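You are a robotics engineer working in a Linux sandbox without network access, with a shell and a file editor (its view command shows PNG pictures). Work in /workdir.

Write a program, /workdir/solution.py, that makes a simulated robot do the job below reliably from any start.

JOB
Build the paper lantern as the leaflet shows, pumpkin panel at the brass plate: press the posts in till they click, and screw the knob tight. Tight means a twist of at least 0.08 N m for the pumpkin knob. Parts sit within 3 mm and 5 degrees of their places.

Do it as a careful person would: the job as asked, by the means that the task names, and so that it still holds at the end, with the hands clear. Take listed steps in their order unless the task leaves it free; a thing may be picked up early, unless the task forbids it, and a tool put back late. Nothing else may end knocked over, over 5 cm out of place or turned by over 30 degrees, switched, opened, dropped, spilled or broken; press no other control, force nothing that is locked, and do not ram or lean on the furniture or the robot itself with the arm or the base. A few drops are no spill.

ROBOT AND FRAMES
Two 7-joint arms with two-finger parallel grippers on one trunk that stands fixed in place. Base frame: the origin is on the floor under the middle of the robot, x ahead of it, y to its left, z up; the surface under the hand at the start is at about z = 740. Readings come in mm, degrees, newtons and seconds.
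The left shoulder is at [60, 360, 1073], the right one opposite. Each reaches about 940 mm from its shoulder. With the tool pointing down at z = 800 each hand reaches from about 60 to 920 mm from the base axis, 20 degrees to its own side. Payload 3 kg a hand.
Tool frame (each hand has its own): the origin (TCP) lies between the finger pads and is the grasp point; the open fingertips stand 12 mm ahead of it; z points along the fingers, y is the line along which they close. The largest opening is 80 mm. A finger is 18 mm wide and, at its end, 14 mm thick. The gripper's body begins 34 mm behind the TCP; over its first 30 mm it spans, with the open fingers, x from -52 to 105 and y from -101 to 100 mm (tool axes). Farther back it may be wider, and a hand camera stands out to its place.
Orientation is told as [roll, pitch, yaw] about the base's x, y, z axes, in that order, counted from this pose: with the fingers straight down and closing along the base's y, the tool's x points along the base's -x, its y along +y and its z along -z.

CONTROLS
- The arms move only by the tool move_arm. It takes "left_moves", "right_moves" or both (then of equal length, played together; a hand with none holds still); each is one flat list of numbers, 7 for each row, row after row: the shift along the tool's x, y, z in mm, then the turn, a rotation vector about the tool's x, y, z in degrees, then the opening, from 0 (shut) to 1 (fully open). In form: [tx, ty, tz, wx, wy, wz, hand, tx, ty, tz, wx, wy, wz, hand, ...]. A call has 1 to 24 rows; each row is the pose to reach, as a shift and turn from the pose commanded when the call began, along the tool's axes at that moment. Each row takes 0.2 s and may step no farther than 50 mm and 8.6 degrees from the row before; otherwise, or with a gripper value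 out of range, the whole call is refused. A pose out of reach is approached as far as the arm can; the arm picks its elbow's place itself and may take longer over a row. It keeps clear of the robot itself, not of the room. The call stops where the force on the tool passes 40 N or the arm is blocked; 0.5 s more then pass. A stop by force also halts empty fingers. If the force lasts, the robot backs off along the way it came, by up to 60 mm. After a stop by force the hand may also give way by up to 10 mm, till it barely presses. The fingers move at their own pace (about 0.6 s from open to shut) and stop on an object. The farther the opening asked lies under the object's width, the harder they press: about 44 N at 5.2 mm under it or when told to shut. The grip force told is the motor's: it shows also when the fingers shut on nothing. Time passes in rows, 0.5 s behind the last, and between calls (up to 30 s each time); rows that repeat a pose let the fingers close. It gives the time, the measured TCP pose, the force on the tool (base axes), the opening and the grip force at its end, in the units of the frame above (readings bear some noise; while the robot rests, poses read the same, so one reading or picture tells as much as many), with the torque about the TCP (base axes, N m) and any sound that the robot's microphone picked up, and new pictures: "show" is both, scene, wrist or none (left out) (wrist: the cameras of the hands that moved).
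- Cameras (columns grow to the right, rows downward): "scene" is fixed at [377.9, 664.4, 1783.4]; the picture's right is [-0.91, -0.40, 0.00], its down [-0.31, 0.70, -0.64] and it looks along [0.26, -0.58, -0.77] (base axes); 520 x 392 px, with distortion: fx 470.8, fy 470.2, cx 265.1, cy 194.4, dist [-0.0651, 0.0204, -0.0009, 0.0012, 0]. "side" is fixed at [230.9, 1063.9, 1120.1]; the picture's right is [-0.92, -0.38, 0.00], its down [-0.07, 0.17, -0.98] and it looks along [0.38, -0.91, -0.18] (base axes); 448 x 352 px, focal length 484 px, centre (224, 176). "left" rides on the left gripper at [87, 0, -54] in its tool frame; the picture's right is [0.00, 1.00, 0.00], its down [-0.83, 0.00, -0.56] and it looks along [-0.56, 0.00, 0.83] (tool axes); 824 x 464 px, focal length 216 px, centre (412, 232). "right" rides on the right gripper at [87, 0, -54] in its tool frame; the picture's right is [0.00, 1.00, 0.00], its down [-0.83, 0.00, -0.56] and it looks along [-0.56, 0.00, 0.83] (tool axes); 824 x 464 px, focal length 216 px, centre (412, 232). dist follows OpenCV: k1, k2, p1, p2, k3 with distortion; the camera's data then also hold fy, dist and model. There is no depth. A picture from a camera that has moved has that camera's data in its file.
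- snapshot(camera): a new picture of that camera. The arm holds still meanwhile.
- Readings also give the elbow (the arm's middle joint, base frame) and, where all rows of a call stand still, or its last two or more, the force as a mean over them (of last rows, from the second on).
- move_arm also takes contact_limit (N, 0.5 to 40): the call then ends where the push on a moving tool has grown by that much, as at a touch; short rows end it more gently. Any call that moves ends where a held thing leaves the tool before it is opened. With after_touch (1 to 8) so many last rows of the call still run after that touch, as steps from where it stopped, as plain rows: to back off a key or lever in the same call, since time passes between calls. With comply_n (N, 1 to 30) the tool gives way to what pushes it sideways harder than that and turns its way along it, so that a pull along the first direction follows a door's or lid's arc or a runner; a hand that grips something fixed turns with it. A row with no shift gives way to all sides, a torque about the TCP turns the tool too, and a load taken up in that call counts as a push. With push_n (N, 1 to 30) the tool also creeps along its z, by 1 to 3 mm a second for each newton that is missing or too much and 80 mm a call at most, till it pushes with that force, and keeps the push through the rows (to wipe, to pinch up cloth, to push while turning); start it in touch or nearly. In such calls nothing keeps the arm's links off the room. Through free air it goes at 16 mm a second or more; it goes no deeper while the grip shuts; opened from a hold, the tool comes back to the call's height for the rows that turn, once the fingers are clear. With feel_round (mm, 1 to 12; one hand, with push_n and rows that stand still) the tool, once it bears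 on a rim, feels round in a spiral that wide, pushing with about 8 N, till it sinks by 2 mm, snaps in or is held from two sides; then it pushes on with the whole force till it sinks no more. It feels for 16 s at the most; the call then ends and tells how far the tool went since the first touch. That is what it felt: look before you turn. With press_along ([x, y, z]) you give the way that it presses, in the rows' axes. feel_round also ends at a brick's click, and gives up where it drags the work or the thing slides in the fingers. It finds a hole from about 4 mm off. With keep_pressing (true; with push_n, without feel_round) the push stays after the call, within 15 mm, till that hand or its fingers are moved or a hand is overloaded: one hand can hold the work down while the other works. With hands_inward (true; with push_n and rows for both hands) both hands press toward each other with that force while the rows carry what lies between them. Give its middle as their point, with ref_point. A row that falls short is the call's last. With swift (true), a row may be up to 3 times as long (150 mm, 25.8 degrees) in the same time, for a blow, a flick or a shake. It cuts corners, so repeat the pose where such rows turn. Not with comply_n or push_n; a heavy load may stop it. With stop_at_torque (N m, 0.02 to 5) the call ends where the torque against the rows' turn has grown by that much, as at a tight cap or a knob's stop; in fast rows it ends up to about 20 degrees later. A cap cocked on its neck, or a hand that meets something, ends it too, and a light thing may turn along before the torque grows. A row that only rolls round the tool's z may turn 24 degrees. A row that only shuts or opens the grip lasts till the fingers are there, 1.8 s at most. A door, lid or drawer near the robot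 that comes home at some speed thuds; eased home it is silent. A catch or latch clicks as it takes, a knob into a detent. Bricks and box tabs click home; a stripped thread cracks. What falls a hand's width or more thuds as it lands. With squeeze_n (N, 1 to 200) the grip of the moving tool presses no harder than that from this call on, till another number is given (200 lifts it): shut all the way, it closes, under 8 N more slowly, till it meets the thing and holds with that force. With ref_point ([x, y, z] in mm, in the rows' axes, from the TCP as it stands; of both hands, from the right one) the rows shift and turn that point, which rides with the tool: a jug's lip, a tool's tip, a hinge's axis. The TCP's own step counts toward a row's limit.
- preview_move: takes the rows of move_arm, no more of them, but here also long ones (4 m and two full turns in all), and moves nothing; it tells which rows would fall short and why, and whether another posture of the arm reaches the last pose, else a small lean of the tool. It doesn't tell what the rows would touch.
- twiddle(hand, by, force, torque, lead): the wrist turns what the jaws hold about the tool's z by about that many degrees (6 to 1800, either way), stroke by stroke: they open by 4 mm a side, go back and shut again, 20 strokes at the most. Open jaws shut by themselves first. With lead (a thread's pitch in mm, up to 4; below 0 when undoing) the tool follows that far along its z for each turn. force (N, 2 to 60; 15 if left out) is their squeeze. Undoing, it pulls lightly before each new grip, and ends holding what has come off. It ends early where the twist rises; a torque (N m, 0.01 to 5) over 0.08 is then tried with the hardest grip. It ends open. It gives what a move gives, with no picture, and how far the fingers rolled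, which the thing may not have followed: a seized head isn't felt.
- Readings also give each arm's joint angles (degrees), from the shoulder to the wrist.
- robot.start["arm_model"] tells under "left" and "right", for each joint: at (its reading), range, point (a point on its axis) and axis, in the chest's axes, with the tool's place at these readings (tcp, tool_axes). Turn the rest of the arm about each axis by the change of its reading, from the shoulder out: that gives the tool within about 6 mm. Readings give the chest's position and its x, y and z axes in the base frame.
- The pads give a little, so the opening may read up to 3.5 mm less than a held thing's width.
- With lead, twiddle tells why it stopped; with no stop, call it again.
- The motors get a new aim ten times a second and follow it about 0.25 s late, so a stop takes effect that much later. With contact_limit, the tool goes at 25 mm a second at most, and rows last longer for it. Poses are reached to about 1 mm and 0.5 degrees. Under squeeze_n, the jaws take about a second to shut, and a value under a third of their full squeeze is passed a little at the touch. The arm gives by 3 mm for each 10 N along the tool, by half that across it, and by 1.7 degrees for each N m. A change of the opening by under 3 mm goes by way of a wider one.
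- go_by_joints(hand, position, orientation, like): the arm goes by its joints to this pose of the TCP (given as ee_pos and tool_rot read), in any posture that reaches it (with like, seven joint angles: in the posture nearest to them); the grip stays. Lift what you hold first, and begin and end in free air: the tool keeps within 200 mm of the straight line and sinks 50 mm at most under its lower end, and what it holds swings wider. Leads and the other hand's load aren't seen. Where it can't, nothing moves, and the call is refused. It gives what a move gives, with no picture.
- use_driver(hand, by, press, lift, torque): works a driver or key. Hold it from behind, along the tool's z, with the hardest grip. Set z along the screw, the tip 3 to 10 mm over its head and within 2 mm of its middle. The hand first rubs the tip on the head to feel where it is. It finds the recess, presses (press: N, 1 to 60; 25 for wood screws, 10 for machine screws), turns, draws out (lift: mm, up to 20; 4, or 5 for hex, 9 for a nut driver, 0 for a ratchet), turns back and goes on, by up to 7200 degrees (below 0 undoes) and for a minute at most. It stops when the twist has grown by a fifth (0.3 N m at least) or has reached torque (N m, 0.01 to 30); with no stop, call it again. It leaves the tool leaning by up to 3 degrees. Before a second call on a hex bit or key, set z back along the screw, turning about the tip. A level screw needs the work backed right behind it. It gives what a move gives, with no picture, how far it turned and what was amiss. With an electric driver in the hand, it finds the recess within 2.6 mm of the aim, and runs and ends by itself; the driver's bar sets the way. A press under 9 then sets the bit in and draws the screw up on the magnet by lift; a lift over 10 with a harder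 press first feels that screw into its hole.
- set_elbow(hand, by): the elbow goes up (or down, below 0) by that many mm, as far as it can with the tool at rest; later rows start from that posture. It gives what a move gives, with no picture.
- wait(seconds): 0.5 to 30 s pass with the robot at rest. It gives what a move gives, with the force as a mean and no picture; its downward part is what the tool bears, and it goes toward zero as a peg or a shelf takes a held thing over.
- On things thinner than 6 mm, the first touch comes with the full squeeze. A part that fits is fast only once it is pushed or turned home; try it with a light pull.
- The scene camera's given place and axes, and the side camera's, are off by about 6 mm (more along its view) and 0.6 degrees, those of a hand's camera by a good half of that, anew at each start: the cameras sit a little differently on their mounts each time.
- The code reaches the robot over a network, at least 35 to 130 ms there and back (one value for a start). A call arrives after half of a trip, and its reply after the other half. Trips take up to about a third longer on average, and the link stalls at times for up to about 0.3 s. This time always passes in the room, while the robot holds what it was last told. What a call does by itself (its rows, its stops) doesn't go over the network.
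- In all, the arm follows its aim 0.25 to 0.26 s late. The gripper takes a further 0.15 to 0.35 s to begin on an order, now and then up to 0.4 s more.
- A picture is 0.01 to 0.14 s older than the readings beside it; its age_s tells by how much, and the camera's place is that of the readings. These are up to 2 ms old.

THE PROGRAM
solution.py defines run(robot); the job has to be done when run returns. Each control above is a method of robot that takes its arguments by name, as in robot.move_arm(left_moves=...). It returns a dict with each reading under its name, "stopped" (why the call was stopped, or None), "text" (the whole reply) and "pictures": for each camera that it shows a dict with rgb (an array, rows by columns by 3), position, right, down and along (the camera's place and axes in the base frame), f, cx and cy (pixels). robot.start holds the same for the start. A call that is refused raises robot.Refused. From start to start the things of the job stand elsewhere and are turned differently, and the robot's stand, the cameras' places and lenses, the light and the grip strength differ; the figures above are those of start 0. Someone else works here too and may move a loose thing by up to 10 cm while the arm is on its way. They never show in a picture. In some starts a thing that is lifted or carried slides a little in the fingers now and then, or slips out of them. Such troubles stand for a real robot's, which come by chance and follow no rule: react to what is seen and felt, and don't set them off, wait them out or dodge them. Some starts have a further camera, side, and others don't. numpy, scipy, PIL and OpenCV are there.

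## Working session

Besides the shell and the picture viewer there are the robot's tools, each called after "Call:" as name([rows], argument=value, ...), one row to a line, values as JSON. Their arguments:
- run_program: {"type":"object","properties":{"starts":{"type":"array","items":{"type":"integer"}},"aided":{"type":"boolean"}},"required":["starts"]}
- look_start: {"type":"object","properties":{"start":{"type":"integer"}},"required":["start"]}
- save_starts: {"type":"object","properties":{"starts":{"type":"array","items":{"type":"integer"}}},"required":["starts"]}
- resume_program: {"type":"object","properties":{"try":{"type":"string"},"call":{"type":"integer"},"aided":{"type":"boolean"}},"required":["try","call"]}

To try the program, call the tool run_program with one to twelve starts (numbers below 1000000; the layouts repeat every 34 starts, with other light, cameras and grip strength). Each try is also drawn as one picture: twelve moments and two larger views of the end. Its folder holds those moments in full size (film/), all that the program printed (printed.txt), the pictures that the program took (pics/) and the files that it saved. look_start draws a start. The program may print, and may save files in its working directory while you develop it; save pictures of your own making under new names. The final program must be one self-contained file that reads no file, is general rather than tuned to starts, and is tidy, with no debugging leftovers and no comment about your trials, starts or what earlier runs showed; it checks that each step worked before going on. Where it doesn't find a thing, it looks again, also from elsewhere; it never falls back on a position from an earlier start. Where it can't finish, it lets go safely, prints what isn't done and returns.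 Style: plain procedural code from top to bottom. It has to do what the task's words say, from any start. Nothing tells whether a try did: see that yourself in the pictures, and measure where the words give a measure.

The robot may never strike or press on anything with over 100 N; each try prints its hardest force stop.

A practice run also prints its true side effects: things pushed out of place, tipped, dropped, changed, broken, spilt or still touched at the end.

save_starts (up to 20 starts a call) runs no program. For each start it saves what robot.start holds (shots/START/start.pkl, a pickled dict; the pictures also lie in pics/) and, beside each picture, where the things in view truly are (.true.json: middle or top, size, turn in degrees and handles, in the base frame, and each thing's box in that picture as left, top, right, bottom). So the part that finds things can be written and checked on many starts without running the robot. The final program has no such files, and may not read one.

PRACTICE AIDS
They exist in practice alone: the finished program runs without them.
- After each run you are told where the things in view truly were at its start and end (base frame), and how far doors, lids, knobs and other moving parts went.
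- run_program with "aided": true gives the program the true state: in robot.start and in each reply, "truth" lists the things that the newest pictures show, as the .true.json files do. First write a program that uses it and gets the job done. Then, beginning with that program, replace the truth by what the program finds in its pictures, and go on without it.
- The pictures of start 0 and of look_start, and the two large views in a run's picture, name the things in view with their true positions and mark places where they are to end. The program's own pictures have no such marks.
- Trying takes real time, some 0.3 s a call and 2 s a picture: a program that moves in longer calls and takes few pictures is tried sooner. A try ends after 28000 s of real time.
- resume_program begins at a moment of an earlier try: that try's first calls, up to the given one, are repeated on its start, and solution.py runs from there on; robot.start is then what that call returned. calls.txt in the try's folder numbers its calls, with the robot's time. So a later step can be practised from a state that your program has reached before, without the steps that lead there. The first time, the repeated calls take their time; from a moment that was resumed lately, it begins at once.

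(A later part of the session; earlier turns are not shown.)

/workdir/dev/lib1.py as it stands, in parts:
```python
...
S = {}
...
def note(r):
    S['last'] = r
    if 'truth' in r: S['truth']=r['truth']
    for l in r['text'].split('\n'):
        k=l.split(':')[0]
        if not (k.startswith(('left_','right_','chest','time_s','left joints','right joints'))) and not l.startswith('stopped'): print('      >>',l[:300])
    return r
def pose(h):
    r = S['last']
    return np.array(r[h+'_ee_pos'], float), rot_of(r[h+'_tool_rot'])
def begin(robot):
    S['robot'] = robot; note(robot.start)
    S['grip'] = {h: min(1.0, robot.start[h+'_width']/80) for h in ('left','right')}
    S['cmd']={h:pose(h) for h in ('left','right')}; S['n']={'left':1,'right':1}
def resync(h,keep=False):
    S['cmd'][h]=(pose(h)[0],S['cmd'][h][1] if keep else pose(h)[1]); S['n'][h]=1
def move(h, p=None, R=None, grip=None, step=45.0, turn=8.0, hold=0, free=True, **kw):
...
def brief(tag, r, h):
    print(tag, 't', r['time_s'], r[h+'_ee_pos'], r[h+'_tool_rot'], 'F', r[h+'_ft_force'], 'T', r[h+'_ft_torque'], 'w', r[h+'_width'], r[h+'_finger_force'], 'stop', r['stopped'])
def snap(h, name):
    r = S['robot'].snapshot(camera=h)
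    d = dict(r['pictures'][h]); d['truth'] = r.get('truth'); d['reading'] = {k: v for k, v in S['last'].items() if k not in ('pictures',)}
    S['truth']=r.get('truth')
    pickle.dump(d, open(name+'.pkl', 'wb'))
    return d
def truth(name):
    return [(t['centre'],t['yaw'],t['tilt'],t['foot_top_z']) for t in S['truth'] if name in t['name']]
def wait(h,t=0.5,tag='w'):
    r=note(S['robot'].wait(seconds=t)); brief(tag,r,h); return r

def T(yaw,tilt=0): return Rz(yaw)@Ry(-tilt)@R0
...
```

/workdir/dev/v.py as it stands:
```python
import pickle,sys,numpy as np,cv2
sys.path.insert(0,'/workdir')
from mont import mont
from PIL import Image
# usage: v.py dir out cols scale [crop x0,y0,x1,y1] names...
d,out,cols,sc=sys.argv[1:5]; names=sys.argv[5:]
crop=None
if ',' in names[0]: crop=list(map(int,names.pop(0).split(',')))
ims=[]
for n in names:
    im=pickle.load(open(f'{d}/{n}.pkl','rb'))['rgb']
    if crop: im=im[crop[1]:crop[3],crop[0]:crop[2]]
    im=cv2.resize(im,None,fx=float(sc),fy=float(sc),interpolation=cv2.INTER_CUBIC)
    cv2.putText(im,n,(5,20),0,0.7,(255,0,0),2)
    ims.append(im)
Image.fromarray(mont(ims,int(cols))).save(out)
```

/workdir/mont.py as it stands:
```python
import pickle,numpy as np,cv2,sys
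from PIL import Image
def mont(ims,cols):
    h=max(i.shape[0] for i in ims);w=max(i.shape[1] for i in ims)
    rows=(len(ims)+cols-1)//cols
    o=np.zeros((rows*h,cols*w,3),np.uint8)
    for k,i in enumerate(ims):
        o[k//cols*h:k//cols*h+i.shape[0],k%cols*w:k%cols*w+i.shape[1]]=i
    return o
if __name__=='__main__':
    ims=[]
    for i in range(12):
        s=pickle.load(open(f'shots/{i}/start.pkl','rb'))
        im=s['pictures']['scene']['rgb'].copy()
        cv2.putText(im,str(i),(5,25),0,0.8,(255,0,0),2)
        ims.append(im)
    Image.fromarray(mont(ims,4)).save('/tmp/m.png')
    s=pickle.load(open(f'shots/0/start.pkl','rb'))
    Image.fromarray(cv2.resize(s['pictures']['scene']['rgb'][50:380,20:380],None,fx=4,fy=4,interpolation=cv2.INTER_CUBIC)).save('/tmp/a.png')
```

```bash
cd /workdir; grep -v "stops so far" runs/009_start0/printed.txt | cut -c1-220 | head -70; head -c 1500 runs/009_start0/calls.txt; grep -n "stop" runs/009_start0/calls.txt | head
```

```text
[([696.0, 17.0, 928.0], -137.0, 0, [914.0, 942.0])] [([696.0, 17.0, 897.0], 179.0, 0, [872.0, 923.0])]
   OFF [-1.3 -0.8 -7.6]
unload t 742.7 [694.1, 14.5, 922.3] [-0.1, -0.1, -90.2] F [1.2, 0.4, 0.1] T [0.01, -0.01, 0.0] w 33.1 43.4 stop None
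   OFF [-1.1 -0.8 -7.6]
open t 744.7 [694.3, 14.5, 922.3] [-0.1, -0.1, -90.2] F [0.3, -0.3, -1.1] T [0.03, 0.0, 0.01] w 44.9 0.1 stop None
w t 746.2 [694.3, 14.5, 922.3] [-0.1, -0.1, -90.2] F [0.0, -0.5, -0.2] T [0.01, 0.02, -0.01] w 44.9 0.1 stop None
w t 747.8 [694.3, 14.5, 922.3] [-0.1, -0.1, -90.2] F [0.1, 0.0, -0.2] T [-0.02, -0.01, 0.02] w 44.9 0.0 stop None
w t 749.3 [694.3, 14.5, 922.3] [-0.1, -0.1, -90.2] F [0.1, 0.9, 0.4] T [0.01, 0.0, -0.01] w 44.9 0.0 stop None
   OFF [-0.8 -1.  -8.1]
   OFF [-1.6 -1.6 -7.6]
grip t 757.6 [693.4, 14.5, 922.4] [0.0, 0.2, 90.0] F [-0.9, 1.7, 1.1] T [0.05, 0.03, 0.0] w 0.2 34.2 stop None
press t 760.7 [693.4, 17.3, 919.9] [-0.6, 0.2, 90.1] F [-3.3, 5.2, 21.3] T [-0.14, -0.15, -0.05] w 0.2 33.6 stop None
0 [693.8, 19.0, 919.6] 86.3 19.6 0.01 [0.03, -0.01, 0.01, -0.03] 0.0 knob -121.0 roof -164.0 foot -74.0 None
1 [694.5, 19.2, 919.0] 82.3 20.0 0.07 [0.0, 0.02, 0.05, 0.02] 0.023 knob -121.0 roof -164.0 foot -74.0 None
2 [695.0, 18.6, 918.7] 78.3 19.4 0.04 [0.02, -0.01, 0.05, 0.02] 0.02 knob -121.0 roof -165.0 foot -75.0 None
3 [695.0, 19.2, 918.4] 74.2 21.3 0.02 [0.08, 0.01, 0.04, 0.03] 0.04 knob -121.0 roof -165.0 foot -75.0 None
4 [694.7, 18.4, 917.7] 70.5 20.1 0.06 [0.04, 0.08, 0.06, 0.01] 0.048 knob -120.0 roof -164.0 foot -74.0 None
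5 [694.8, 19.3, 916.9] 66.2 20.8 0.02 [0.01, 0.03, 0.01, 0.0] 0.012 knob -120.0 roof -164.0 foot -74.0 None
6 [694.8, 19.4, 916.4] 62.4 20.6 0.02 [0.03, 0.0, -0.02, 0.0] 0.002 knob -120.0 roof -165.0 foot -74.0 None
7 [694.7, 19.1, 915.5] 58.2 19.7 0.07 [0.05, 0.02, 0.0, 0.02] 0.023 knob -120.0 roof -164.0 foot -74.0 None
8 [694.4, 19.9, 914.3] 54.1 20.8 -0.04 [0.0, 0.01, -0.05, -0.03] -0.018 knob -120.0 roof -164.0 foot -74.0 None
9 [694.2, 20.0, 913.1] 50.4 19.1 0.07 [-0.02, 0.04, -0.01, -0.02] -0.002 knob -120.0 roof -164.0 foot -74.0 None
10 [694.1, 20.5, 911.7] 46.1 19.8 -0.04 [-0.05, -0.05, -0.03, -0.09] -0.055 knob -120.0 roof -164.0 foot -74.0 None
11 [693.8, 20.9, 909.8] 42.2 19.3 -0.02 [0.0, 0.0, -0.03, -0.05] -0.02 knob -119.0 roof -164.0 foot -74.0 None
12 [693.5, 21.3, 907.9] 38.1 19.7 -0.02 [-0.06, -0.06, -0.09, -0.09] -0.075 knob -119.0 roof -164.0 foot -74.0 None
13 [693.3, 21.5, 905.7] 34.3 18.9 -0.06 [-0.06, -0.07, -0.07, -0.06] -0.065 knob -120.0 roof -164.0 foot -74.0 None
14 [694.7, 19.0, 905.7] 30.1 21.7 -0.02 [-0.01, -0.05, -0.05, -0.05] -0.04 knob -120.0 roof -164.0 foot -74.0 None
15 [695.3, 17.8, 905.5] 26.0 20.4 -0.01 [-0.01, 0.02, -0.02, 0.0] -0.002 knob -120.0 roof -164.0 foot -74.0 None
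16 [695.9, 16.5, 905.7] 22.0 20.9 0.01 [0.01, -0.03, 0.04, 0.0] 0.005 knob -120.0 roof -165.0 foot -75.0 None
17 [696.1, 15.5, 905.4] 18.0 21.4 0.0 [0.01, -0.02, 0.0, 0.03] 0.005 knob -120.0 roof -165.0 foot -75.0 None
18 [696.7, 15.3, 905.3] 14.3 21.8 0.1 [0.09, 0.05, 0.02, 0.05] 0.053 knob -120.0 roof -165.0 foot -75.0 None
19 [697.4, 14.4, 905.3] 10.1 19.5 0.1 [0.05, 0.07, 0.09, 0.06] 0.068 knob -120.0 roof -165.0 foot -75.0 None
20 [697.9, 13.9, 905.2] 6.1 21.0 0.12 [0.11, 0.12, 0.12, 0.06] 0.102 knob -120.0 roof -165.0 foot -75.0 None
21 [698.2, 13.6, 905.0] 2.2 20.1 0.19 [0.12, 0.1, 0.15, 0.12] 0.122 knob -120.0 roof -165.0 foot -75.0 None
22 [698.6, 13.1, 904.8] -1.6 19.4 0.19 [0.21, 0.2, 0.2, 0.22] 0.208 knob -120.0 roof -165.0 foot -75.0 None
23 [698.7, 12.6, 904.2] -5.7 20.8 0.23 [0.19, 0.23, 0.16, 0.16] 0.185 knob -120.0 roof -165.0 foot -75.0 None
24 [698.5, 12.0, 903.9] -9.7 21.1 0.23 [0.2, 0.22, 0.17, 0.19] 0.195 knob -120.0 roof -165.0 foot -75.0 None
25 [698.9, 11.6, 903.3] -13.7 19.5 0.24 [0.2, 0.18, 0.19, 0.18] 0.188 knob -121.0 roof -165.0 foot -75.0 None
26 [698.3, 11.5, 903.1] -17.8 20.8 0.22 [0.23, 0.2, 0.21, 0.16] 0.2 knob -121.0 roof -165.0 foot -75.0 None
27 [698.2, 11.6, 902.4] -21.6 20.7 0.19 [0.13, 0.12, 0.14, 0.14] 0.132 knob -121.0 roof -165.0 foot -75.0 None
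28 [698.1, 11.3, 902.2] -25.6 20.6 0.24 [0.21, 0.23, 0.18, 0.27] 0.222 knob -121.0 roof -166.0 foot -76.0 None
29 [697.3, 11.2, 902.2] -29.6 19.9 0.3 [0.34, 0.32, 0.28, 0.33] 0.318 knob -122.0 roof -167.0 foot -77.0 None
30 [697.6, 10.2, 901.4] -33.6 20.1 0.21 [0.25, 0.28, 0.23, 0.23] 0.248 knob -123.0 roof -168.0 foot -78.0 None
31 [696.9, 9.9, 901.2] -37.4 19.7 0.31 [0.27, 0.27, 0.24, 0.24] 0.255 knob -124.0 roof -169.0 foot -79.0 None
32 [697.0, 9.5, 900.7] -41.4 20.3 0.29 [0.3, 0.24, 0.28, 0.29] 0.278 knob -124.0 roof -169.0 foot -79.0 None
33 [697.2, 9.6, 901.0] -45.8 20.2 0.3 [0.3, 0.29, 0.26, 0.25] 0.275 knob -125.0 roof -170.0 foot -80.0 None
34 [696.5, 9.7, 901.1] -49.6 20.2 0.3 [0.24, 0.28, 0.26, 0.28] 0.265 knob -126.0 roof -170.0 foot -80.0 None
35 [696.7, 10.1, 901.0] -53.7 19.7 0.33 [0.33, 0.29, 0.25, 0.3] 0.292 knob -126.0 roof -171.0 foot -81.0 None
36 [696.7, 10.1, 901.2] -57.6 19.5 0.31 [0.3, 0.27, 0.29, 0.26] 0.28 knob -126.0 roof -171.0 foot -81.0 None
37 [696.3, 9.9, 901.0] -61.3 19.0 0.3 [0.34, 0.3, 0.27, 0.24] 0.288 knob -127.0 roof -172.0 foot -82.0 None
38 [695.9, 9.5, 901.3] -65.5 20.5 0.31 [0.32, 0.29, 0.3, 0.3] 0.302 knob -127.0 roof -172.0 foot -82.0 None
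39 [695.9, 10.6, 901.7] -69.4 21.4 0.39 [0.38, 0.36, 0.32, 0.35] 0.353 knob -127.0 roof -172.0 foot -82.0 None
40 [695.7, 10.4, 901.9] -73.5 20.6 0.32 [0.3, 0.32, 0.31, 0.33] 0.315 knob -128.0 roof -172.0 foot -82.0 None
41 [695.6, 10.1, 902.0] -77.1 19.3 0.41 [0.35, 0.36, 0.33, 0.33] 0.342 knob -128.0 roof -173.0 foot -83.0 None
1 2.8 s move_arm
2 3.9 s move_arm
3 7.2 s move_arm
4 9.6 s move_arm
5 12.8 s move_arm
6 13.8 s move_arm
7 15.4 s move_arm
8 15.5 s snapshot
9 18.4 s move_arm
10 21.1 s move_arm
11 22.5 s move_arm
12 24.4 s move_arm
13 26.3 s move_arm
14 26.4 s snapshot
15 28.2 s move_arm
16 29.3 s move_arm
17 31.1 s move_arm
18 33.1 s move_arm
19 33.1 s snapshot
20 36.4 s move_arm
21 38.1 s move_arm
22 39.2 s move_arm
23 39.3 s snapshot
24 41.0 s move_arm
25 43.0 s move_arm
26 45.1 s move_arm
27 45.2 s snapshot
28 47.0 s move_arm
29 48.1 s move_arm
30 49.4 s move_arm
31 51.4 s move_arm
32 51.5 s snapshot
33 54.8 s move_arm
34 56.6 s move_arm
35 57.5 s move_arm
36 57.5 s snapshot
37 59.1 s move_arm
38 61.1 s move_arm
39 63.0 s move_arm
40 63.1 s snapshot
41 64.8 s move_arm
42 66.0 s move_arm
43 68.0 s move_arm
44 69.9 s move_arm
45 69.9 s snapshot
46 73.2 s move_arm
47 74.7 s move_arm
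48 75.6 s move_arm
49 75.7 s snapshot
50 78.1 s move_arm
51 80.0 s move_arm
52 82.2 s move_arm
53 82.2 s snapshot
54 84.0 s move_arm
55 85.1 s move_arm
56 87.1 s move_arm
57 89.0 s move_arm
58 89.0 s snapshot
59 92.2 s move_arm
60 93.9 s move_arm
61 94.8 s move_arm
62 94.9 s snapshot
63 96.7 s move_arm
64 99.6 s move_arm
65 101.6 s move_arm
66 101.7 s snapshot
67 104.2 s move_arm
68 106.8 s move_arm
69 106.9 s snapshot
70 108.2 s move_arm
71 109.4 s move_arm
72 109.4 s snapshot
73 114.8 s move_arm
74 117.0 s move_arm
75 117.0 s snapshot
76 117.1 s snapshot
77 117.1 s snapshot
78 118.7 s move_arm
79 122.5 s move_a
```

View /workdir/runs/009_start0/film.png

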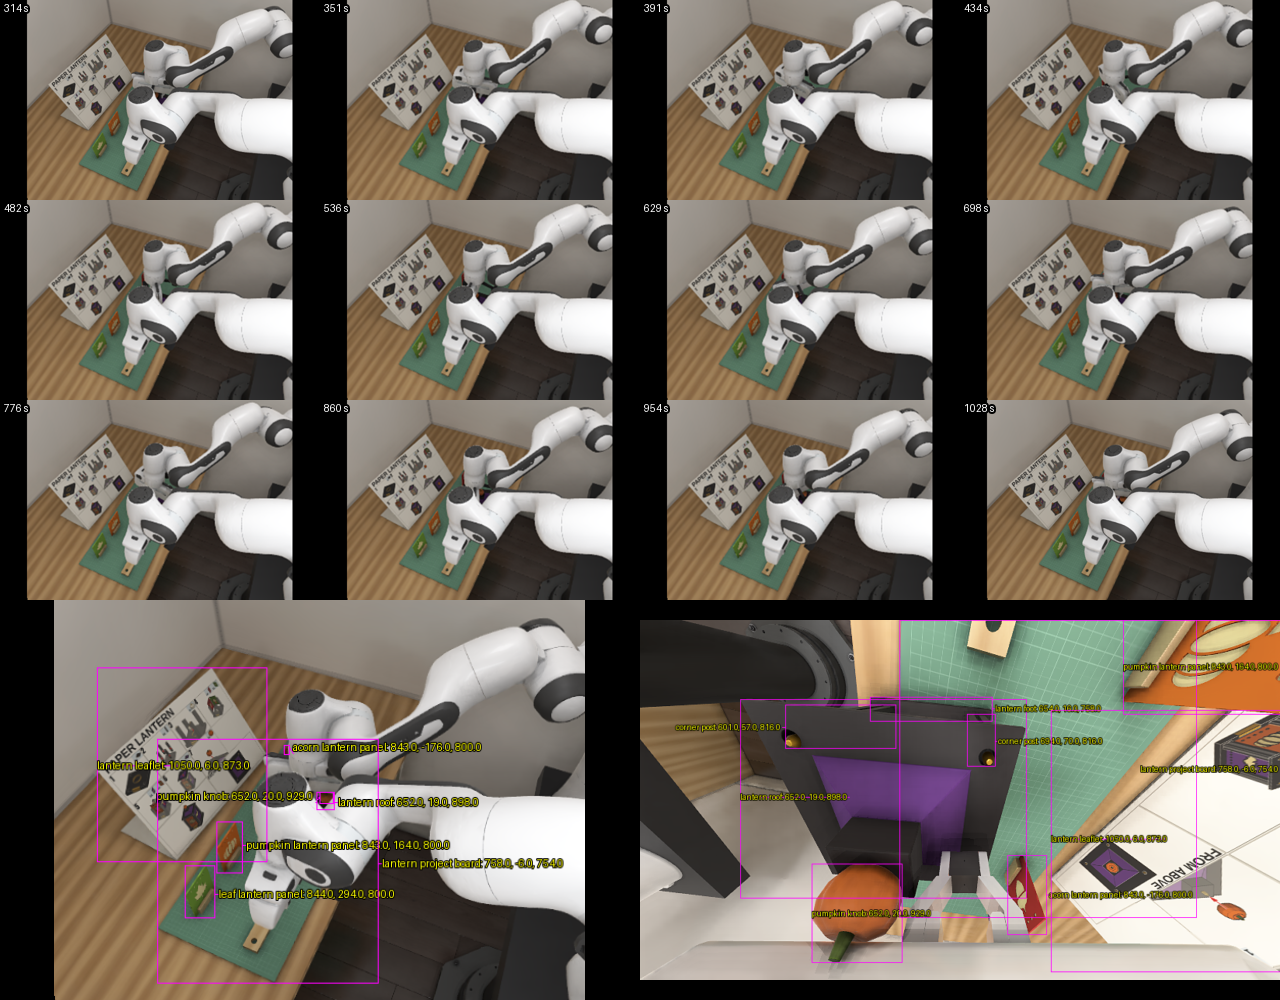

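```bash
cd /workdir; sed -i "s/if not (k.startswith/if 'stops so far' not in l and not (k.startswith/" dev/lib1.py; cat > dev/e7.py <<'EOF'
def run(robot):
    begin(robot)
    h='right'; snap(h,'s'); print(truth('knob'),truth('roof'))
    p,R=pose(h); S['grip'][h]=0
    r=move(h,p+[0,0,7.5],step=2,free=False); brief('unload',r,h)
    wait(h,1.0)
    r=move(h,grip=45/80,hold=4,free=False); brief('open',r,h)
    resync(h)
    for i in range(3): wait(h,1.0)
    print(truth('knob'),truth('roof'))
    r=move(h,R=T(0)); r=move(h,R=T(90))
    r=move(h,grip=0,hold=6,squeeze_n=40); brief('grip',r,h)
    def turn(a,n,push,hold):
        rows=[]
        for i in list(range(1,n+1))+[n]*hold: rows+=[0,0,0,0,0,i*a/n,0]
        r=note(robot.move_arm(right_moves=rows,push_n=push,keep_pressing=True)); return r
    r=turn(0,1,20,12); brief('press',r,h)
    for k in range(42):
        r=turn(4,2,20,6); 
        t=[note(robot.wait(seconds=0.5))['right_ft_torque'][2] for i in range(4)]
        print(k,r['right_ee_pos'],r['right_tool_rot'][2],r['right_width'],r['right_ft_force'][2],r['right_ft_torque'][2],t,round(np.mean(t),3),'knob',truth('knob')[0][1],'roof',truth('roof')[0][1],'foot',truth('foot')[0][1],r['stopped'])
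EOF
cat dev/lib1.py dev/e7.py > solution.py
```

```text
(no output)
```

Call:
resume_program(try="runs/008_start0", call=332, aided=true)

```text
start 0: the program ran to its end; ended at 1028 s after 221 calls; force stops 1, the hardest at 40 N; side effects: la roof is still touched; la knob is still touched; picture: runs/010_start0/film.png
truly, at the start (base frame, mm): battery tea light middle [578.0, 15.0, 759.0], turned 50.0 degrees; pumpkin lantern panel middle [845.0, 165.0, 800.0], turned -90.0 degrees; bat lantern panel middle [845.0, -305.0, 800.0], turned -90.0 degrees; leaf lantern panel middle [845.0, 295.0, 800.0], turned -90.0 degrees; acorn lantern panel middle [845.0, -175.0, 800.0], turned -90.0 degrees; lantern roof middle [734.0, -306.0, 771.0], turned 150.0 degrees; corner post middle [690.0, 335.0, 812.0], turned -90.0 degrees; corner post middle [690.0, 273.0, 812.0], turned -90.0 degrees; corner post middle [690.0, 211.0, 812.0], turned -90.0 degrees; corner post middle [690.0, 149.0, 812.0], turned -90.0 degrees; pumpkin knob middle [710.0, -111.0, 760.0], turned -132.0 degrees; lantern foot middle [790.0, -5.0, 757.0], turned -90.0 degrees; lantern project board middle [760.0, -5.0, 754.0], turned -90.0 degrees
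truly, at the end (base frame, mm): battery tea light middle [713.0, 5.0, 780.0], turned 29.0 degrees; pumpkin lantern panel middle [846.0, 164.0, 800.0], turned -90.0 degrees; bat lantern panel middle [846.0, -306.0, 800.0], turned -90.0 degrees; leaf lantern panel middle [847.0, 294.0, 800.0], turned -90.0 degrees; acorn lantern panel middle [846.0, -176.0, 800.0], turned -90.0 degrees; lantern roof middle [713.0, 4.0, 897.0], turned 159.0 degrees; corner post middle [685.0, 66.0, 816.0], turned -111.0 degrees; corner post middle [652.0, -21.0, 816.0], turned -111.0 degrees; corner post middle [773.0, 33.0, 816.0], turned -111.0 degrees; corner post middle [740.0, -55.0, 816.0], turned -111.0 degrees; pumpkin knob middle [713.0, 4.0, 928.0], turned -154.0 degrees; lantern foot middle [712.0, 6.0, 757.0], turned -111.0 degrees; lantern project board middle [761.0, -6.0, 754.0], turned -90.0 degrees; lantern leaflet middle [1050.0, 6.0, 873.0], turned -95.0 degrees
0.43] 0.492 knob -152.0 roof 166.0 foot -102.0 None
22 [693.3, 18.0, 926.0] -1.1 28.0 20.9 0.34 [0.3, 0.26, 0.25, 0.25] 0.265 knob -152.0 roof 166.0 foot -103.0 None
23 [693.1, 18.5, 926.1] -5.0 27.2 20.2 0.34 [0.32, 0.31, 0.32, 0.26] 0.302 knob -152.0 roof 165.0 foot -103.0 None
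24 [692.7, 18.6, 926.0] -8.8 27.0 18.8 0.45 [0.36, 0.33, 0.28, 0.27] 0.31 knob -153.0 roof 165.0 foot -104.0 None
25 [692.9, 18.6, 926.0] -12.8 26.6 19.4 0.45 [0.38, 0.37, 0.32, 0.31] 0.345 knob -153.0 roof 164.0 foot -104.0 None
26 [693.1, 19.1, 926.2] -16.9 26.6 20.1 0.48 [0.44, 0.39, 0.37, 0.37] 0.393 knob -154.0 roof 164.0 foot -105.0 None
27 [693.4, 19.0, 926.1] -21.3 25.4 18.9 0.22 [0.16, 0.19, 0.17, 0.16] 0.17 knob -155.0 roof 163.0 foot -106.0 None
28 [692.8, 20.1, 926.1] -25.4 21.5 19.7 0.19 [0.1, 0.12, 0.16, 0.12] 0.125 knob -156.0 roof 161.0 foot -107.0 None
29 [692.7, 22.0, 926.3] -28.2 0.0 2.9 0.02 [0.0, 0.0, -0.01, 0.02] 0.002 knob -154.0 roof 160.0 foot -110.0 stopped in row 3 (right hand): the force on the tool passed its limit at 40 N (the readings are from after the stop); the commanded pose is now the measured one
30 [694.2, 21.3, 925.9] -32.2 0.0 19.1 0.01 [0.03, -0.01, 0.0, -0.03] -0.003 knob -154.0 roof 160.0 foot -110.0 None
31 [695.3, 21.5, 926.0] -35.9 0.0 19.0 0.05 [0.03, 0.03, 0.04, 0.03] 0.032 knob -154.0 roof 160.0 foot -110.0 None
32 [696.0, 21.6, 926.1] -39.9 0.0 19.8 0.1 [0.1, 0.07, 0.11, 0.08] 0.09 knob -154.0 roof 160.0 foot -110.0 None
33 [696.3, 21.9, 926.1] -43.9 0.0 19.5 0.09 [0.1, 0.08, 0.12, 0.11] 0.102 knob -154.0 roof 160.0 foot -110.0 None
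34 [696.5, 22.4, 926.0] -48.0 0.0 19.8 0.08 [0.08, 0.11, 0.13, 0.09] 0.103 knob -154.0 roof 160.0 foot -110.0 None
35 [696.5, 22.5, 926.0] -51.8 0.0 22.2 0.12 [0.11, 0.11, 0.16, 0.13] 0.128 knob -154.0 roof 160.0 foot -110.0 None
36 [696.4, 22.7, 926.0] -56.0 0.0 19.6 0.21 [0.18, 0.15, 0.15, 0.16] 0.16 knob -154.0 roof 159.0 foot -111.0 None
37 [696.4, 22.8, 926.0] -59.9 0.0 21.0 0.13 [0.16, 0.1, 0.08, 0.13] 0.118 knob -154.0 roof 159.0 foot -111.0 None
38 [696.4, 22.9, 926.1] -64.0 0.0 19.7 0.14 [0.17, 0.12, 0.14, 0.09] 0.13 knob -154.0 roof 159.0 foot -111.0 None
39 [696.4, 22.9, 926.0] -67.9 0.0 20.0 0.15 [0.15, 0.15, 0.1, 0.15] 0.138 knob -154.0 roof 159.0 foot -111.0 None
40 [696.3, 23.1, 926.1] -71.8 0.0 20.4 0.12 [0.13, 0.13, 0.12, 0.13] 0.128 knob -154.0 roof 159.0 foot -111.0 None
41 [696.4, 23.3, 926.1] -75.9 0.0 20.3 0.17 [0.16, 0.14, 0.12, 0.11] 0.132 knob -154.0 roof 159.0 foot -111.0 None
```

```bash
cd /workdir; cut -c1-200 runs/010_start0/printed.txt | head -45; python3 dev/v.py runs/007_start0 /tmp/a.png 2 1.5 200,100,620,464 knob0 knob1 knob3 tw7
```

```text
[([696.0, 17.0, 928.0], -137.0, 0, [914.0, 942.0])] [([696.0, 17.0, 897.0], 179.0, 0, [872.0, 923.0])]
unload t 742.7 [694.7, 14.8, 929.3] [-0.1, 0.1, -90.3] F [2.2, -0.2, 0.0] T [0.04, -0.18, -0.04] w 27.2 43.9 stop None
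w t 744.3 [694.4, 15.1, 929.4] [-0.1, 0.0, -90.4] F [1.8, -2.1, 1.0] T [-0.03, -0.21, -0.1] w 27.2 43.9 stop None
open t 746.2 [693.5, 15.2, 929.0] [-0.1, 0.0, -90.4] F [-0.5, -0.1, -0.1] T [-0.02, -0.01, -0.01] w 45.1 0.1 stop None
w t 747.8 [693.5, 15.2, 929.0] [-0.1, 0.0, -90.4] F [-0.2, 0.1, 0.0] T [-0.04, -0.02, -0.01] w 45.1 0.1 stop None
w t 749.3 [693.5, 15.2, 929.0] [-0.1, 0.0, -90.4] F [0.0, 0.1, 0.9] T [0.0, 0.01, 0.0] w 45.1 0.0 stop None
w t 750.9 [693.5, 15.2, 929.0] [-0.1, 0.0, -90.4] F [-0.2, 0.1, 0.0] T [-0.01, -0.01, -0.04] w 45.1 0.1 stop None
[([694.0, 16.0, 928.0], -137.0, 0, [914.0, 942.0])] [([694.0, 16.0, 897.0], 179.0, 0, [872.0, 923.0])]
grip t 759.1 [693.6, 13.8, 928.7] [0.3, 0.0, 90.1] F [0.7, -0.3, 0.7] T [0.0, -0.04, -0.01] w 27.2 43.8 stop None
press t 762.3 [694.8, 14.4, 928.0] [-0.2, -0.3, 89.9] F [-4.9, -4.3, 20.4] T [0.04, 0.07, -0.09] w 27.2 43.6 stop None
0 [695.0, 14.8, 927.5] 86.4 27.2 20.7 0.1 [0.12, 0.12, 0.05, 0.08] 0.092 knob -139.0 roof 179.0 foot -91.0 None
1 [695.2, 15.4, 926.8] 82.9 27.3 19.8 0.35 [0.31, 0.26, 0.26, 0.25] 0.27 knob -140.0 roof 178.0 foot -92.0 None
2 [695.4, 15.6, 926.3] 79.5 27.7 19.7 0.66 [0.62, 0.57, 0.48, 0.43] 0.525 knob -141.0 roof 177.0 foot -92.0 None
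3 [695.1, 15.6, 926.2] 75.5 27.8 19.6 0.7 [0.61, 0.54, 0.52, 0.52] 0.548 knob -142.0 roof 176.0 foot -93.0 None
4 [695.1, 15.6, 926.2] 71.5 28.1 20.6 0.66 [0.56, 0.54, 0.48, 0.42] 0.5 knob -142.0 roof 175.0 foot -94.0 None
5 [694.9, 15.4, 926.2] 67.3 28.1 19.6 0.6 [0.54, 0.5, 0.46, 0.39] 0.473 knob -143.0 roof 175.0 foot -94.0 None
6 [694.7, 15.5, 926.2] 63.1 28.1 20.5 0.46 [0.44, 0.36, 0.39, 0.33] 0.38 knob -143.0 roof 174.0 foot -94.0 None
7 [694.9, 16.1, 926.2] 58.9 27.7 20.3 0.41 [0.36, 0.34, 0.29, 0.28] 0.318 knob -144.0 roof 174.0 foot -95.0 None
8 [694.9, 16.2, 926.1] 54.6 27.7 19.7 0.34 [0.29, 0.24, 0.26, 0.2] 0.248 knob -144.0 roof 174.0 foot -95.0 None
9 [694.7, 16.1, 926.1] 51.3 27.0 20.2 0.46 [0.43, 0.39, 0.36, 0.32] 0.375 knob -145.0 roof 173.0 foot -96.0 None
10 [694.6, 16.1, 926.1] 47.7 27.1 18.8 0.77 [0.73, 0.65, 0.64, 0.56] 0.645 knob -145.0 roof 172.0 foot -96.0 None
11 [694.6, 16.2, 926.2] 43.3 27.6 20.8 0.72 [0.65, 0.63, 0.53, 0.5] 0.578 knob -146.0 roof 172.0 foot -97.0 None
12 [694.9, 16.7, 926.2] 39.2 27.9 20.5 0.57 [0.52, 0.47, 0.43, 0.43] 0.462 knob -147.0 roof 171.0 foot -97.0 None
13 [694.7, 17.0, 926.2] 35.2 28.0 21.2 0.51 [0.45, 0.42, 0.42, 0.36] 0.412 knob -147.0 roof 171.0 foot -98.0 None
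14 [694.5, 17.1, 926.2] 31.2 28.0 20.8 0.5 [0.45, 0.38, 0.39, 0.37] 0.398 knob -148.0 roof 170.0 foot -98.0 None
15 [694.3, 17.2, 926.2] 27.0 27.9 21.3 0.46 [0.42, 0.37, 0.32, 0.31] 0.355 knob -148.0 roof 170.0 foot -99.0 None
16 [694.2, 17.0, 926.1] 23.2 27.5 19.2 0.4 [0.35, 0.31, 0.31, 0.29] 0.315 knob -148.0 roof 169.0 foot -99.0 None
17 [693.9, 17.1, 926.1] 19.1 27.7 20.9 0.44 [0.42, 0.4, 0.39, 0.36] 0.392 knob -149.0 roof 169.0 foot -100.0 None
18 [694.2, 17.3, 926.1] 15.4 27.6 20.0 0.62 [0.59, 0.46, 0.45, 0.42] 0.48 knob -149.0 roof 168.0 foot -100.0 None
19 [694.3, 17.3, 926.1] 11.7 27.7 19.6 0.78 [0.74, 0.65, 0.62, 0.62] 0.658 knob -150.0 roof 167.0 foot -101.0 None
20 [693.9, 17.7, 926.0] 7.4 27.7 20.7 0.68 [0.6, 0.6, 0.53, 0.46] 0.548 knob -151.0 roof 167.0 foot -102.0 None
21 [693.5, 17.8, 926.0] 3.3 28.0 20.5 0.64 [0.57, 0.5, 0.47, 0.43] 0.492 knob -152.0 roof 166.0 foot -102.0 None
22 [693.3, 18.0, 926.0] -1.1 28.0 20.9 0.34 [0.3, 0.26, 0.25, 0.25] 0.265 knob -152.0 roof 166.0 foot -103.0 None
23 [693.1, 18.5, 926.1] -5.0 27.2 20.2 0.34 [0.32, 0.31, 0.32, 0.26] 0.302 knob -152.0 roof 165.0 foot -103.0 None
24 [692.7, 18.6, 926.0] -8.8 27.0 18.8 0.45 [0.36, 0.33, 0.28, 0.27] 0.31 knob -153.0 roof 165.0 foot -104.0 None
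25 [692.9, 18.6, 926.0] -12.8 26.6 19.4 0.45 [0.38, 0.37, 0.32, 0.31] 0.345 knob -153.0 roof 164.0 foot -104.0 None
26 [693.1, 19.1, 926.2] -16.9 26.6 20.1 0.48 [0.44, 0.39, 0.37, 0.37] 0.393 knob -154.0 roof 164.0 foot -105.0 None
27 [693.4, 19.0, 926.1] -21.3 25.4 18.9 0.22 [0.16, 0.19, 0.17, 0.16] 0.17 knob -155.0 roof 163.0 foot -106.0 None
28 [692.8, 20.1, 926.1] -25.4 21.5 19.7 0.19 [0.1, 0.12, 0.16, 0.12] 0.125 knob -156.0 roof 161.0 foot -107.0 None
29 [692.7, 22.0, 926.3] -28.2 0.0 2.9 0.02 [0.0, 0.0, -0.01, 0.02] 0.002 knob -154.0 roof 160.0 foot -110.0 stopped in row 3 (right hand): the force on the tool passed its limit at 40 N (the readings 
30 [694.2, 21.3, 925.9] -32.2 0.0 19.1 0.01 [0.03, -0.01, 0.0, -0.03] -0.003 knob -154.0 roof 160.0 foot -110.0 None
31 [695.3, 21.5, 926.0] -35.9 0.0 19.0 0.05 [0.03, 0.03, 0.04, 0.03] 0.032 knob -154.0 roof 160.0 foot -110.0 None
32 [696.0, 21.6, 926.1] -39.9 0.0 19.8 0.1 [0.1, 0.07, 0.11, 0.08] 0.09 knob -154.0 roof 160.0 foot -110.0 None
33 [696.3, 21.9, 926.1] -43.9 0.0 19.5 0.09 [0.1, 0.08, 0.12, 0.11] 0.102 knob -154.0 roof 160.0 foot -110.0 None
34 [696.5, 22.4, 926.0] -48.0 0.0 19.8 0.08 [0.08, 0.11, 0.13, 0.09] 0.103 knob -154.0 roof 160.0 foot -110.0 None
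```

View /tmp/a.png

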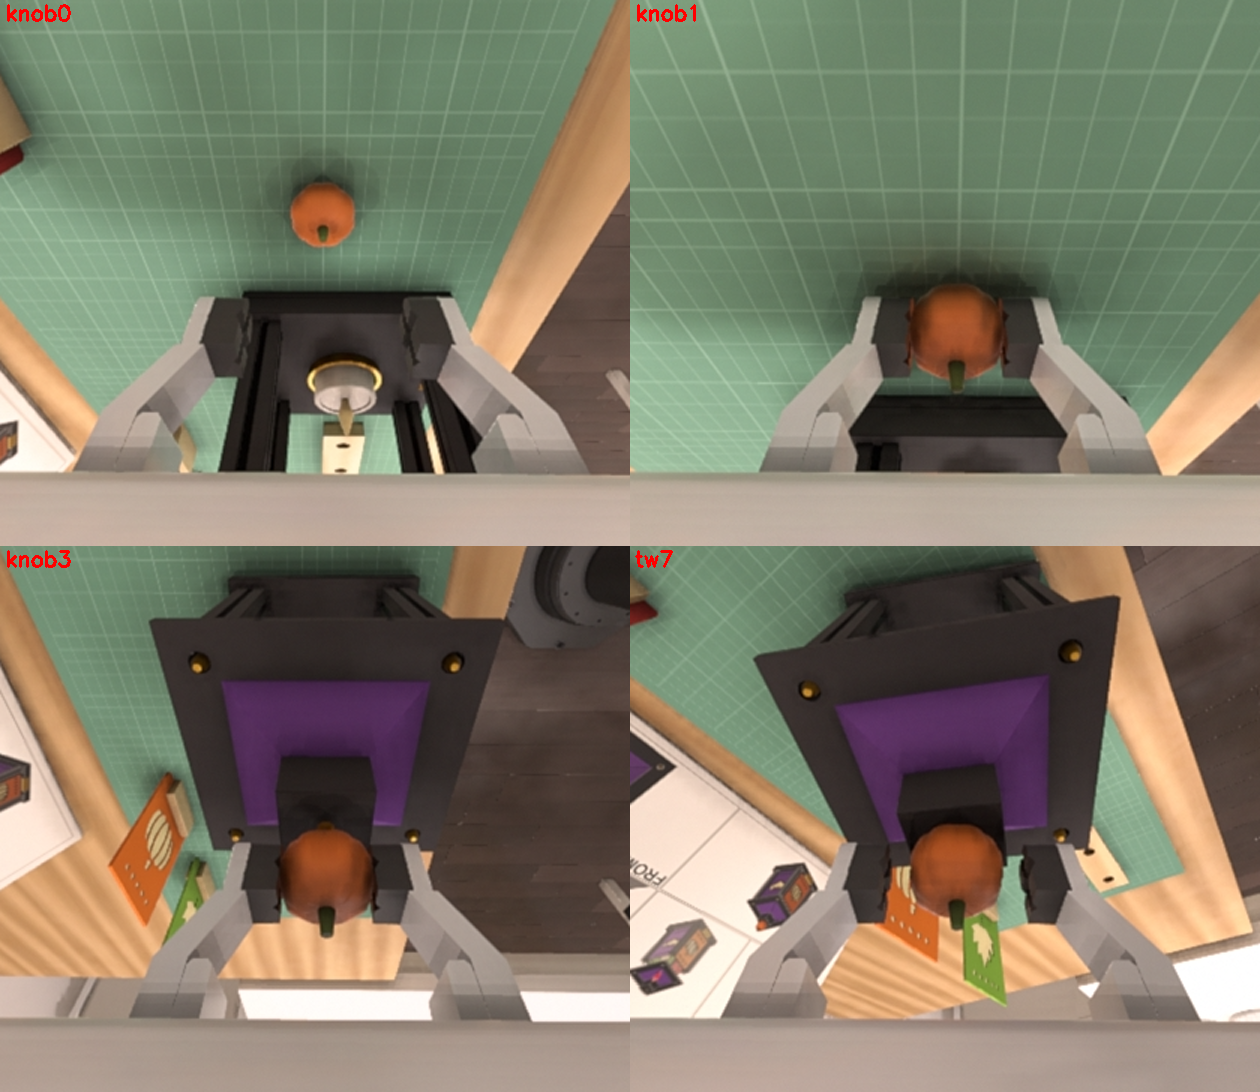

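```bash
cd /workdir; grep -v "stops so far" runs/007_start0/printed.txt | cut -c1-330 | tail -62
```

```text
   OFF [-1.   1.6 -0.9]
[([695.0, 15.0, 912.0], 180.0, 0, [886.0, 938.0])]
down t 139.0 [694.3, 14.5, 908.0] [-0.2, 0.0, 0.0] F [0.7, 0.0, -0.2] T [-0.01, 0.06, 0.05] w 33.9 44.6 stop stopped in row 11 (right hand): the force on the tool changed by as much as was asked; the commanded pose now lies on the row's line, as far along as the tool got
[([695.0, 15.0, 898.0], 180.0, 0, [872.0, 923.0])]
open t 140.8 [694.3, 14.6, 908.1] [-0.2, 0.0, 0.0] F [-0.3, -0.4, 0.2] T [-0.03, 0.0, -0.01] w 54.5 0.1 stop None
[([695.0, 15.0, 897.0], -180.0, 0, [872.0, 923.0])] [([695.0, 15.0, 757.0], -90.0, 0, [746.0, 768.0])]
at t 149.5 [710.2, -112.2, 762.0] [-0.2, 0.0, 90.0] F [0.9, 1.0, 0.3] T [0.0, -0.01, -0.01] w 49.8 0.0 stop None
grip t 152.7 [710.2, -112.2, 761.8] [-0.2, 0.0, 90.0] F [-0.6, -0.7, 0.4] T [0.01, -0.01, 0.03] w 27.7 26.1 stop None
[([710.0, -111.0, 760.0], -132.0, 0, [746.0, 774.0])]
   OFF [ 1.   0.9 -1.5]
over t 157.3 [694.4, 16.0, 944.3] [-0.1, 0.0, 90.0] F [0.2, -0.6, -0.7] T [-0.04, 0.01, -0.02] w 27.7 26.0 stop None
[([694.0, 17.0, 943.0], -132.0, 0, [929.0, 957.0])]
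down t 159.2 [695.0, 15.0, 938.2] [-0.2, 0.1, 90.0] F [-0.5, -0.1, 0.4] T [-0.03, 0.0, -0.04] w 27.7 25.9 stop stopped in row 6 (right hand): the force on the tool changed by as much as was asked; the commanded pose now lies on the row's line, as far along as the tool got
[([695.0, 16.0, 937.0], -132.0, 0, [922.0, 951.0])]
turn t 160.6 [695.0, 15.5, 935.6] [-0.2, 0.0, 69.0] F [0.3, -0.7, 0.3] T [0.0, 0.0, -0.01] w 27.6 25.8 stop None
[([695.0, 16.0, 934.0], -153.0, 0, [920.0, 948.0])] [([695.0, 15.0, 757.0], -90.0, 0, [746.0, 768.0])]
turn t 161.8 [694.8, 15.6, 935.5] [-0.2, 0.0, 47.9] F [-1.0, 1.3, 4.0] T [-0.04, 0.02, 0.02] w 27.6 26.0 stop None
[([695.0, 16.0, 934.0], -174.0, 0, [920.0, 948.0])] [([695.0, 15.0, 757.0], -90.0, 0, [746.0, 768.0])]
turn t 162.9 [694.9, 15.4, 935.4] [-0.2, -0.1, 27.0] F [-0.1, 0.1, 2.3] T [-0.06, 0.03, -0.01] w 27.6 25.9 stop None
[([696.0, 16.0, 934.0], 165.0, 0, [920.0, 948.0])] [([695.0, 15.0, 757.0], -90.0, 0, [746.0, 768.0])]
turn t 164.1 [694.9, 15.7, 935.4] [-0.2, -0.1, 5.9] F [-1.0, 0.0, 4.3] T [-0.01, 0.06, 0.02] w 27.6 26.0 stop None
[([696.0, 16.0, 934.0], 144.0, 0, [920.0, 948.0])] [([695.0, 15.0, 757.0], -90.0, 0, [746.0, 768.0])]
turn t 165.2 [695.2, 15.6, 935.3] [-0.2, -0.1, -15.3] F [-0.3, 0.3, 2.3] T [-0.06, 0.02, 0.03] w 27.6 25.8 stop None
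[([696.0, 15.0, 934.0], 123.0, 0, [920.0, 948.0])] [([695.0, 15.0, 757.0], -90.0, 0, [746.0, 768.0])]
turn t 166.4 [695.0, 15.4, 935.2] [-0.2, -0.1, -35.8] F [-0.5, -0.3, 4.9] T [-0.07, 0.09, -0.02] w 27.6 26.5 stop None
[([696.0, 15.0, 934.0], 102.0, 0, [920.0, 948.0])] [([695.0, 15.0, 757.0], -90.0, 0, [746.0, 768.0])]
turn t 167.5 [695.1, 15.6, 935.2] [-0.1, -0.1, -56.9] F [1.3, -0.1, 3.8] T [-0.06, 0.09, 0.0] w 27.6 26.2 stop None
[([695.0, 15.0, 934.0], 81.0, 0, [920.0, 948.0])] [([695.0, 15.0, 757.0], -90.0, 0, [746.0, 768.0])]
turn t 168.7 [694.9, 15.5, 935.1] [-0.1, 0.0, -78.2] F [1.8, 1.6, 2.9] T [-0.03, 0.02, -0.03] w 27.6 25.7 stop None
[([695.0, 15.0, 934.0], 60.0, 0, [920.0, 948.0])] [([695.0, 15.0, 757.0], -90.0, 0, [746.0, 768.0])]
      >> fingers rolled: 360.0
      >> strokes: 3
tw t 197.3 [694.1, 16.3, 933.4] [0.0, -0.1, -78.4] F [-0.5, -1.3, 0.1] T [0.0, -0.04, -0.01] w 42.6 0.1 stop None
[([694.0, 15.0, 933.0], 59.0, 0, [919.0, 947.0])] [([696.0, 15.0, 757.0], -90.0, 0, [746.0, 768.0])] [([694.0, 15.0, 897.0], 180.0, 0, [872.0, 923.0])]
      >> fingers rolled: 360.0
      >> strokes: 3
tw t 226.7 [693.3, 14.7, 933.0] [0.3, 0.1, -78.7] F [0.1, 0.3, 0.5] T [-0.03, -0.01, 0.0] w 43.5 0.1 stop None
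[([694.0, 15.0, 932.0], 59.0, 0, [918.0, 946.0])] [([695.0, 15.0, 757.0], -90.0, 0, [746.0, 768.0])] [([694.0, 15.0, 897.0], 180.0, 0, [872.0, 923.0])]
      >> fingers rolled: 360.0
      >> strokes: 3
tw t 256.3 [693.7, 13.2, 932.7] [0.3, 0.1, -78.8] F [1.0, 0.2, 1.1] T [0.06, -0.03, 0.03] w 42.7 0.0 stop None
[([694.0, 14.0, 931.0], 59.0, 0, [917.0, 945.0])] [([695.0, 14.0, 757.0], -91.0, 0, [746.0, 768.0])] [([694.0, 14.0, 897.0], 179.0, 0, [872.0, 923.0])]
      >> fingers rolled: 360.0
      >> strokes: 3
tw t 285.4 [693.9, 13.5, 932.7] [0.3, 0.1, -79.1] F [0.1, 0.6, -1.4] T [0.01, 0.01, 0.02] w 42.7 0.0 stop None
[([694.0, 14.0, 930.0], 58.0, 0, [916.0, 944.0])] [([695.0, 14.0, 757.0], -91.0, 0, [746.0, 768.0])] [([694.0, 14.0, 897.0], 179.0, 0, [872.0, 923.0])]
      >> fingers rolled: 360.0
      >> strokes: 3
tw t 315.1 [694.0, 14.2, 932.2] [-0.1, 0.0, -79.1] F [-0.1, 0.0, 0.3] T [-0.01, -0.01, 0.01] w 42.7 0.0 stop None
[([694.0, 13.0, 929.0], 59.0, 0, [915.0, 943.0])] [([695.0, 14.0, 757.0], -91.0, 0, [746.0, 768.0])] [([694.0, 13.0, 897.0], 179.0, 0, [872.0, 923.0])]
      >> fingers rolled: 185.0
      >> strokes: 4
tw t 350.1 [693.9, 14.0, 931.6] [0.1, -0.3, 75.4] F [0.2, -0.3, -0.8] T [-0.02, 0.02, 0.0] w 43.0 0.1 stop the twist at the wrist rose to the torque asked for
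[([694.0, 14.0, 928.0], -150.0, 0, [914.0, 942.0])] [([694.0, 14.0, 757.0], -98.0, 0, [746.0, 768.0])] [([694.0, 14.0, 897.0], 173.0, 0, [872.0, 923.0])]
      >> fingers rolled: 2.0
      >> strokes: 2
tw t 363.7 [694.1, 14.0, 931.5] [0.0, -0.4, 65.2] F [0.4, -0.4, 0.5] T [0.05, -0.01, -0.01] w 42.4 0.0 stop the twist at the wrist rose to the torque asked for
[([694.0, 14.0, 928.0], -161.0, 0, [914.0, 942.0])] [([694.0, 14.0, 757.0], -108.0, 0, [746.0, 768.0])] [([694.0, 14.0, 897.0], 164.0, 0, [872.0, 923.0])]
      >> fingers rolled: 2.0
      >> strokes: 2
tw t 376.7 [694.6, 13.6, 931.7] [0.0, -0.4, 55.2] F [-0.6, 0.5, -0.9] T [-0.01, 0.0, -0.03] w 42.4 0.1 stop the twist at the wrist rose to the torque asked for
[([695.0, 14.0, 928.0], -171.0, 0, [914.0, 942.0])] [([695.0, 14.0, 757.0], -117.0, 0, [746.0, 768.0])] [([695.0, 14.0, 897.0], 154.0, 0, [872.0, 923.0])]
```

```bash
cd /workdir; cat > dev/e8.py <<'EOF'
def run(robot):
    begin(robot)
    h='right'; snap(h,'s'); print(truth('knob'),truth('roof'))
    p,R=pose(h)
    r=move(h,R=T(20)); r=move(h,R=T(110))
    K=np.array(truth('knob')[0][0])
    move(h,[K[0],K[1],930.0])
    r=move(h,grip=0,hold=6,squeeze_n=40); brief('grip',r,h)
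    l='left'
    r=move(l,[640,330,1000],T(60,0),grip=1.0); brief('l',r,l)
    r=move(l,[K[0],200,900],T(90,-65)); brief('l',r,l)
    r=move(l,[K[0],100,830]); brief('l',r,l)
    r=move(l,[K[0],K[1]+56+17,820],step=3); brief('l',r,l)
    r=move(l,[K[0],K[1]+56+5,820],step=1,contact_limit=1.5); brief('l',r,l); snap(l,'l'); snap('side','side')
    def turn(a,n,hold):
        rows=[]
        for i in list(range(1,n+1))+[n]*hold: rows+=[0,0,i*a/n/360,0,0,i*a/n,0]
        r=note(robot.move_arm(right_moves=rows)); return r
    def line(k,r):
        t=[note(robot.wait(seconds=0.5))['right_ft_torque'][2] for i in range(4)]
        print(k,r['right_ee_pos'],r['right_tool_rot'][2],r['right_width'],r['right_ft_force'],r['right_ft_torque'][2],t,round(np.mean(t),3),'L',r['left_ft_force'],'knob',truth('knob')[0][1],'roof',truth('roof')[0][1],'rel',(truth('knob')[0][1]-truth('roof')[0][1])%360,r['stopped'])
        return np.mean(t)
    line(0,turn(140,10,3))
    r=move(h,grip=45/80,hold=4,free=False) if False else note(robot.move_arm(right_moves=[0,0,0,0,0,0,45/80]*5))
    resync(h); S['grip'][h]=45/80
    r=move(h,R=T(110)); r=move(h,grip=0,hold=6,squeeze_n=40); brief('grip',r,h)
    for k in range(40):
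        if line(k,turn(4,2,4))>0.3: break
    print('undo')
    for k in range(25): line(k,turn(-3,2,4))
EOF
cat dev/lib1.py dev/e8.py > solution.py
```

```text
(no output)
```

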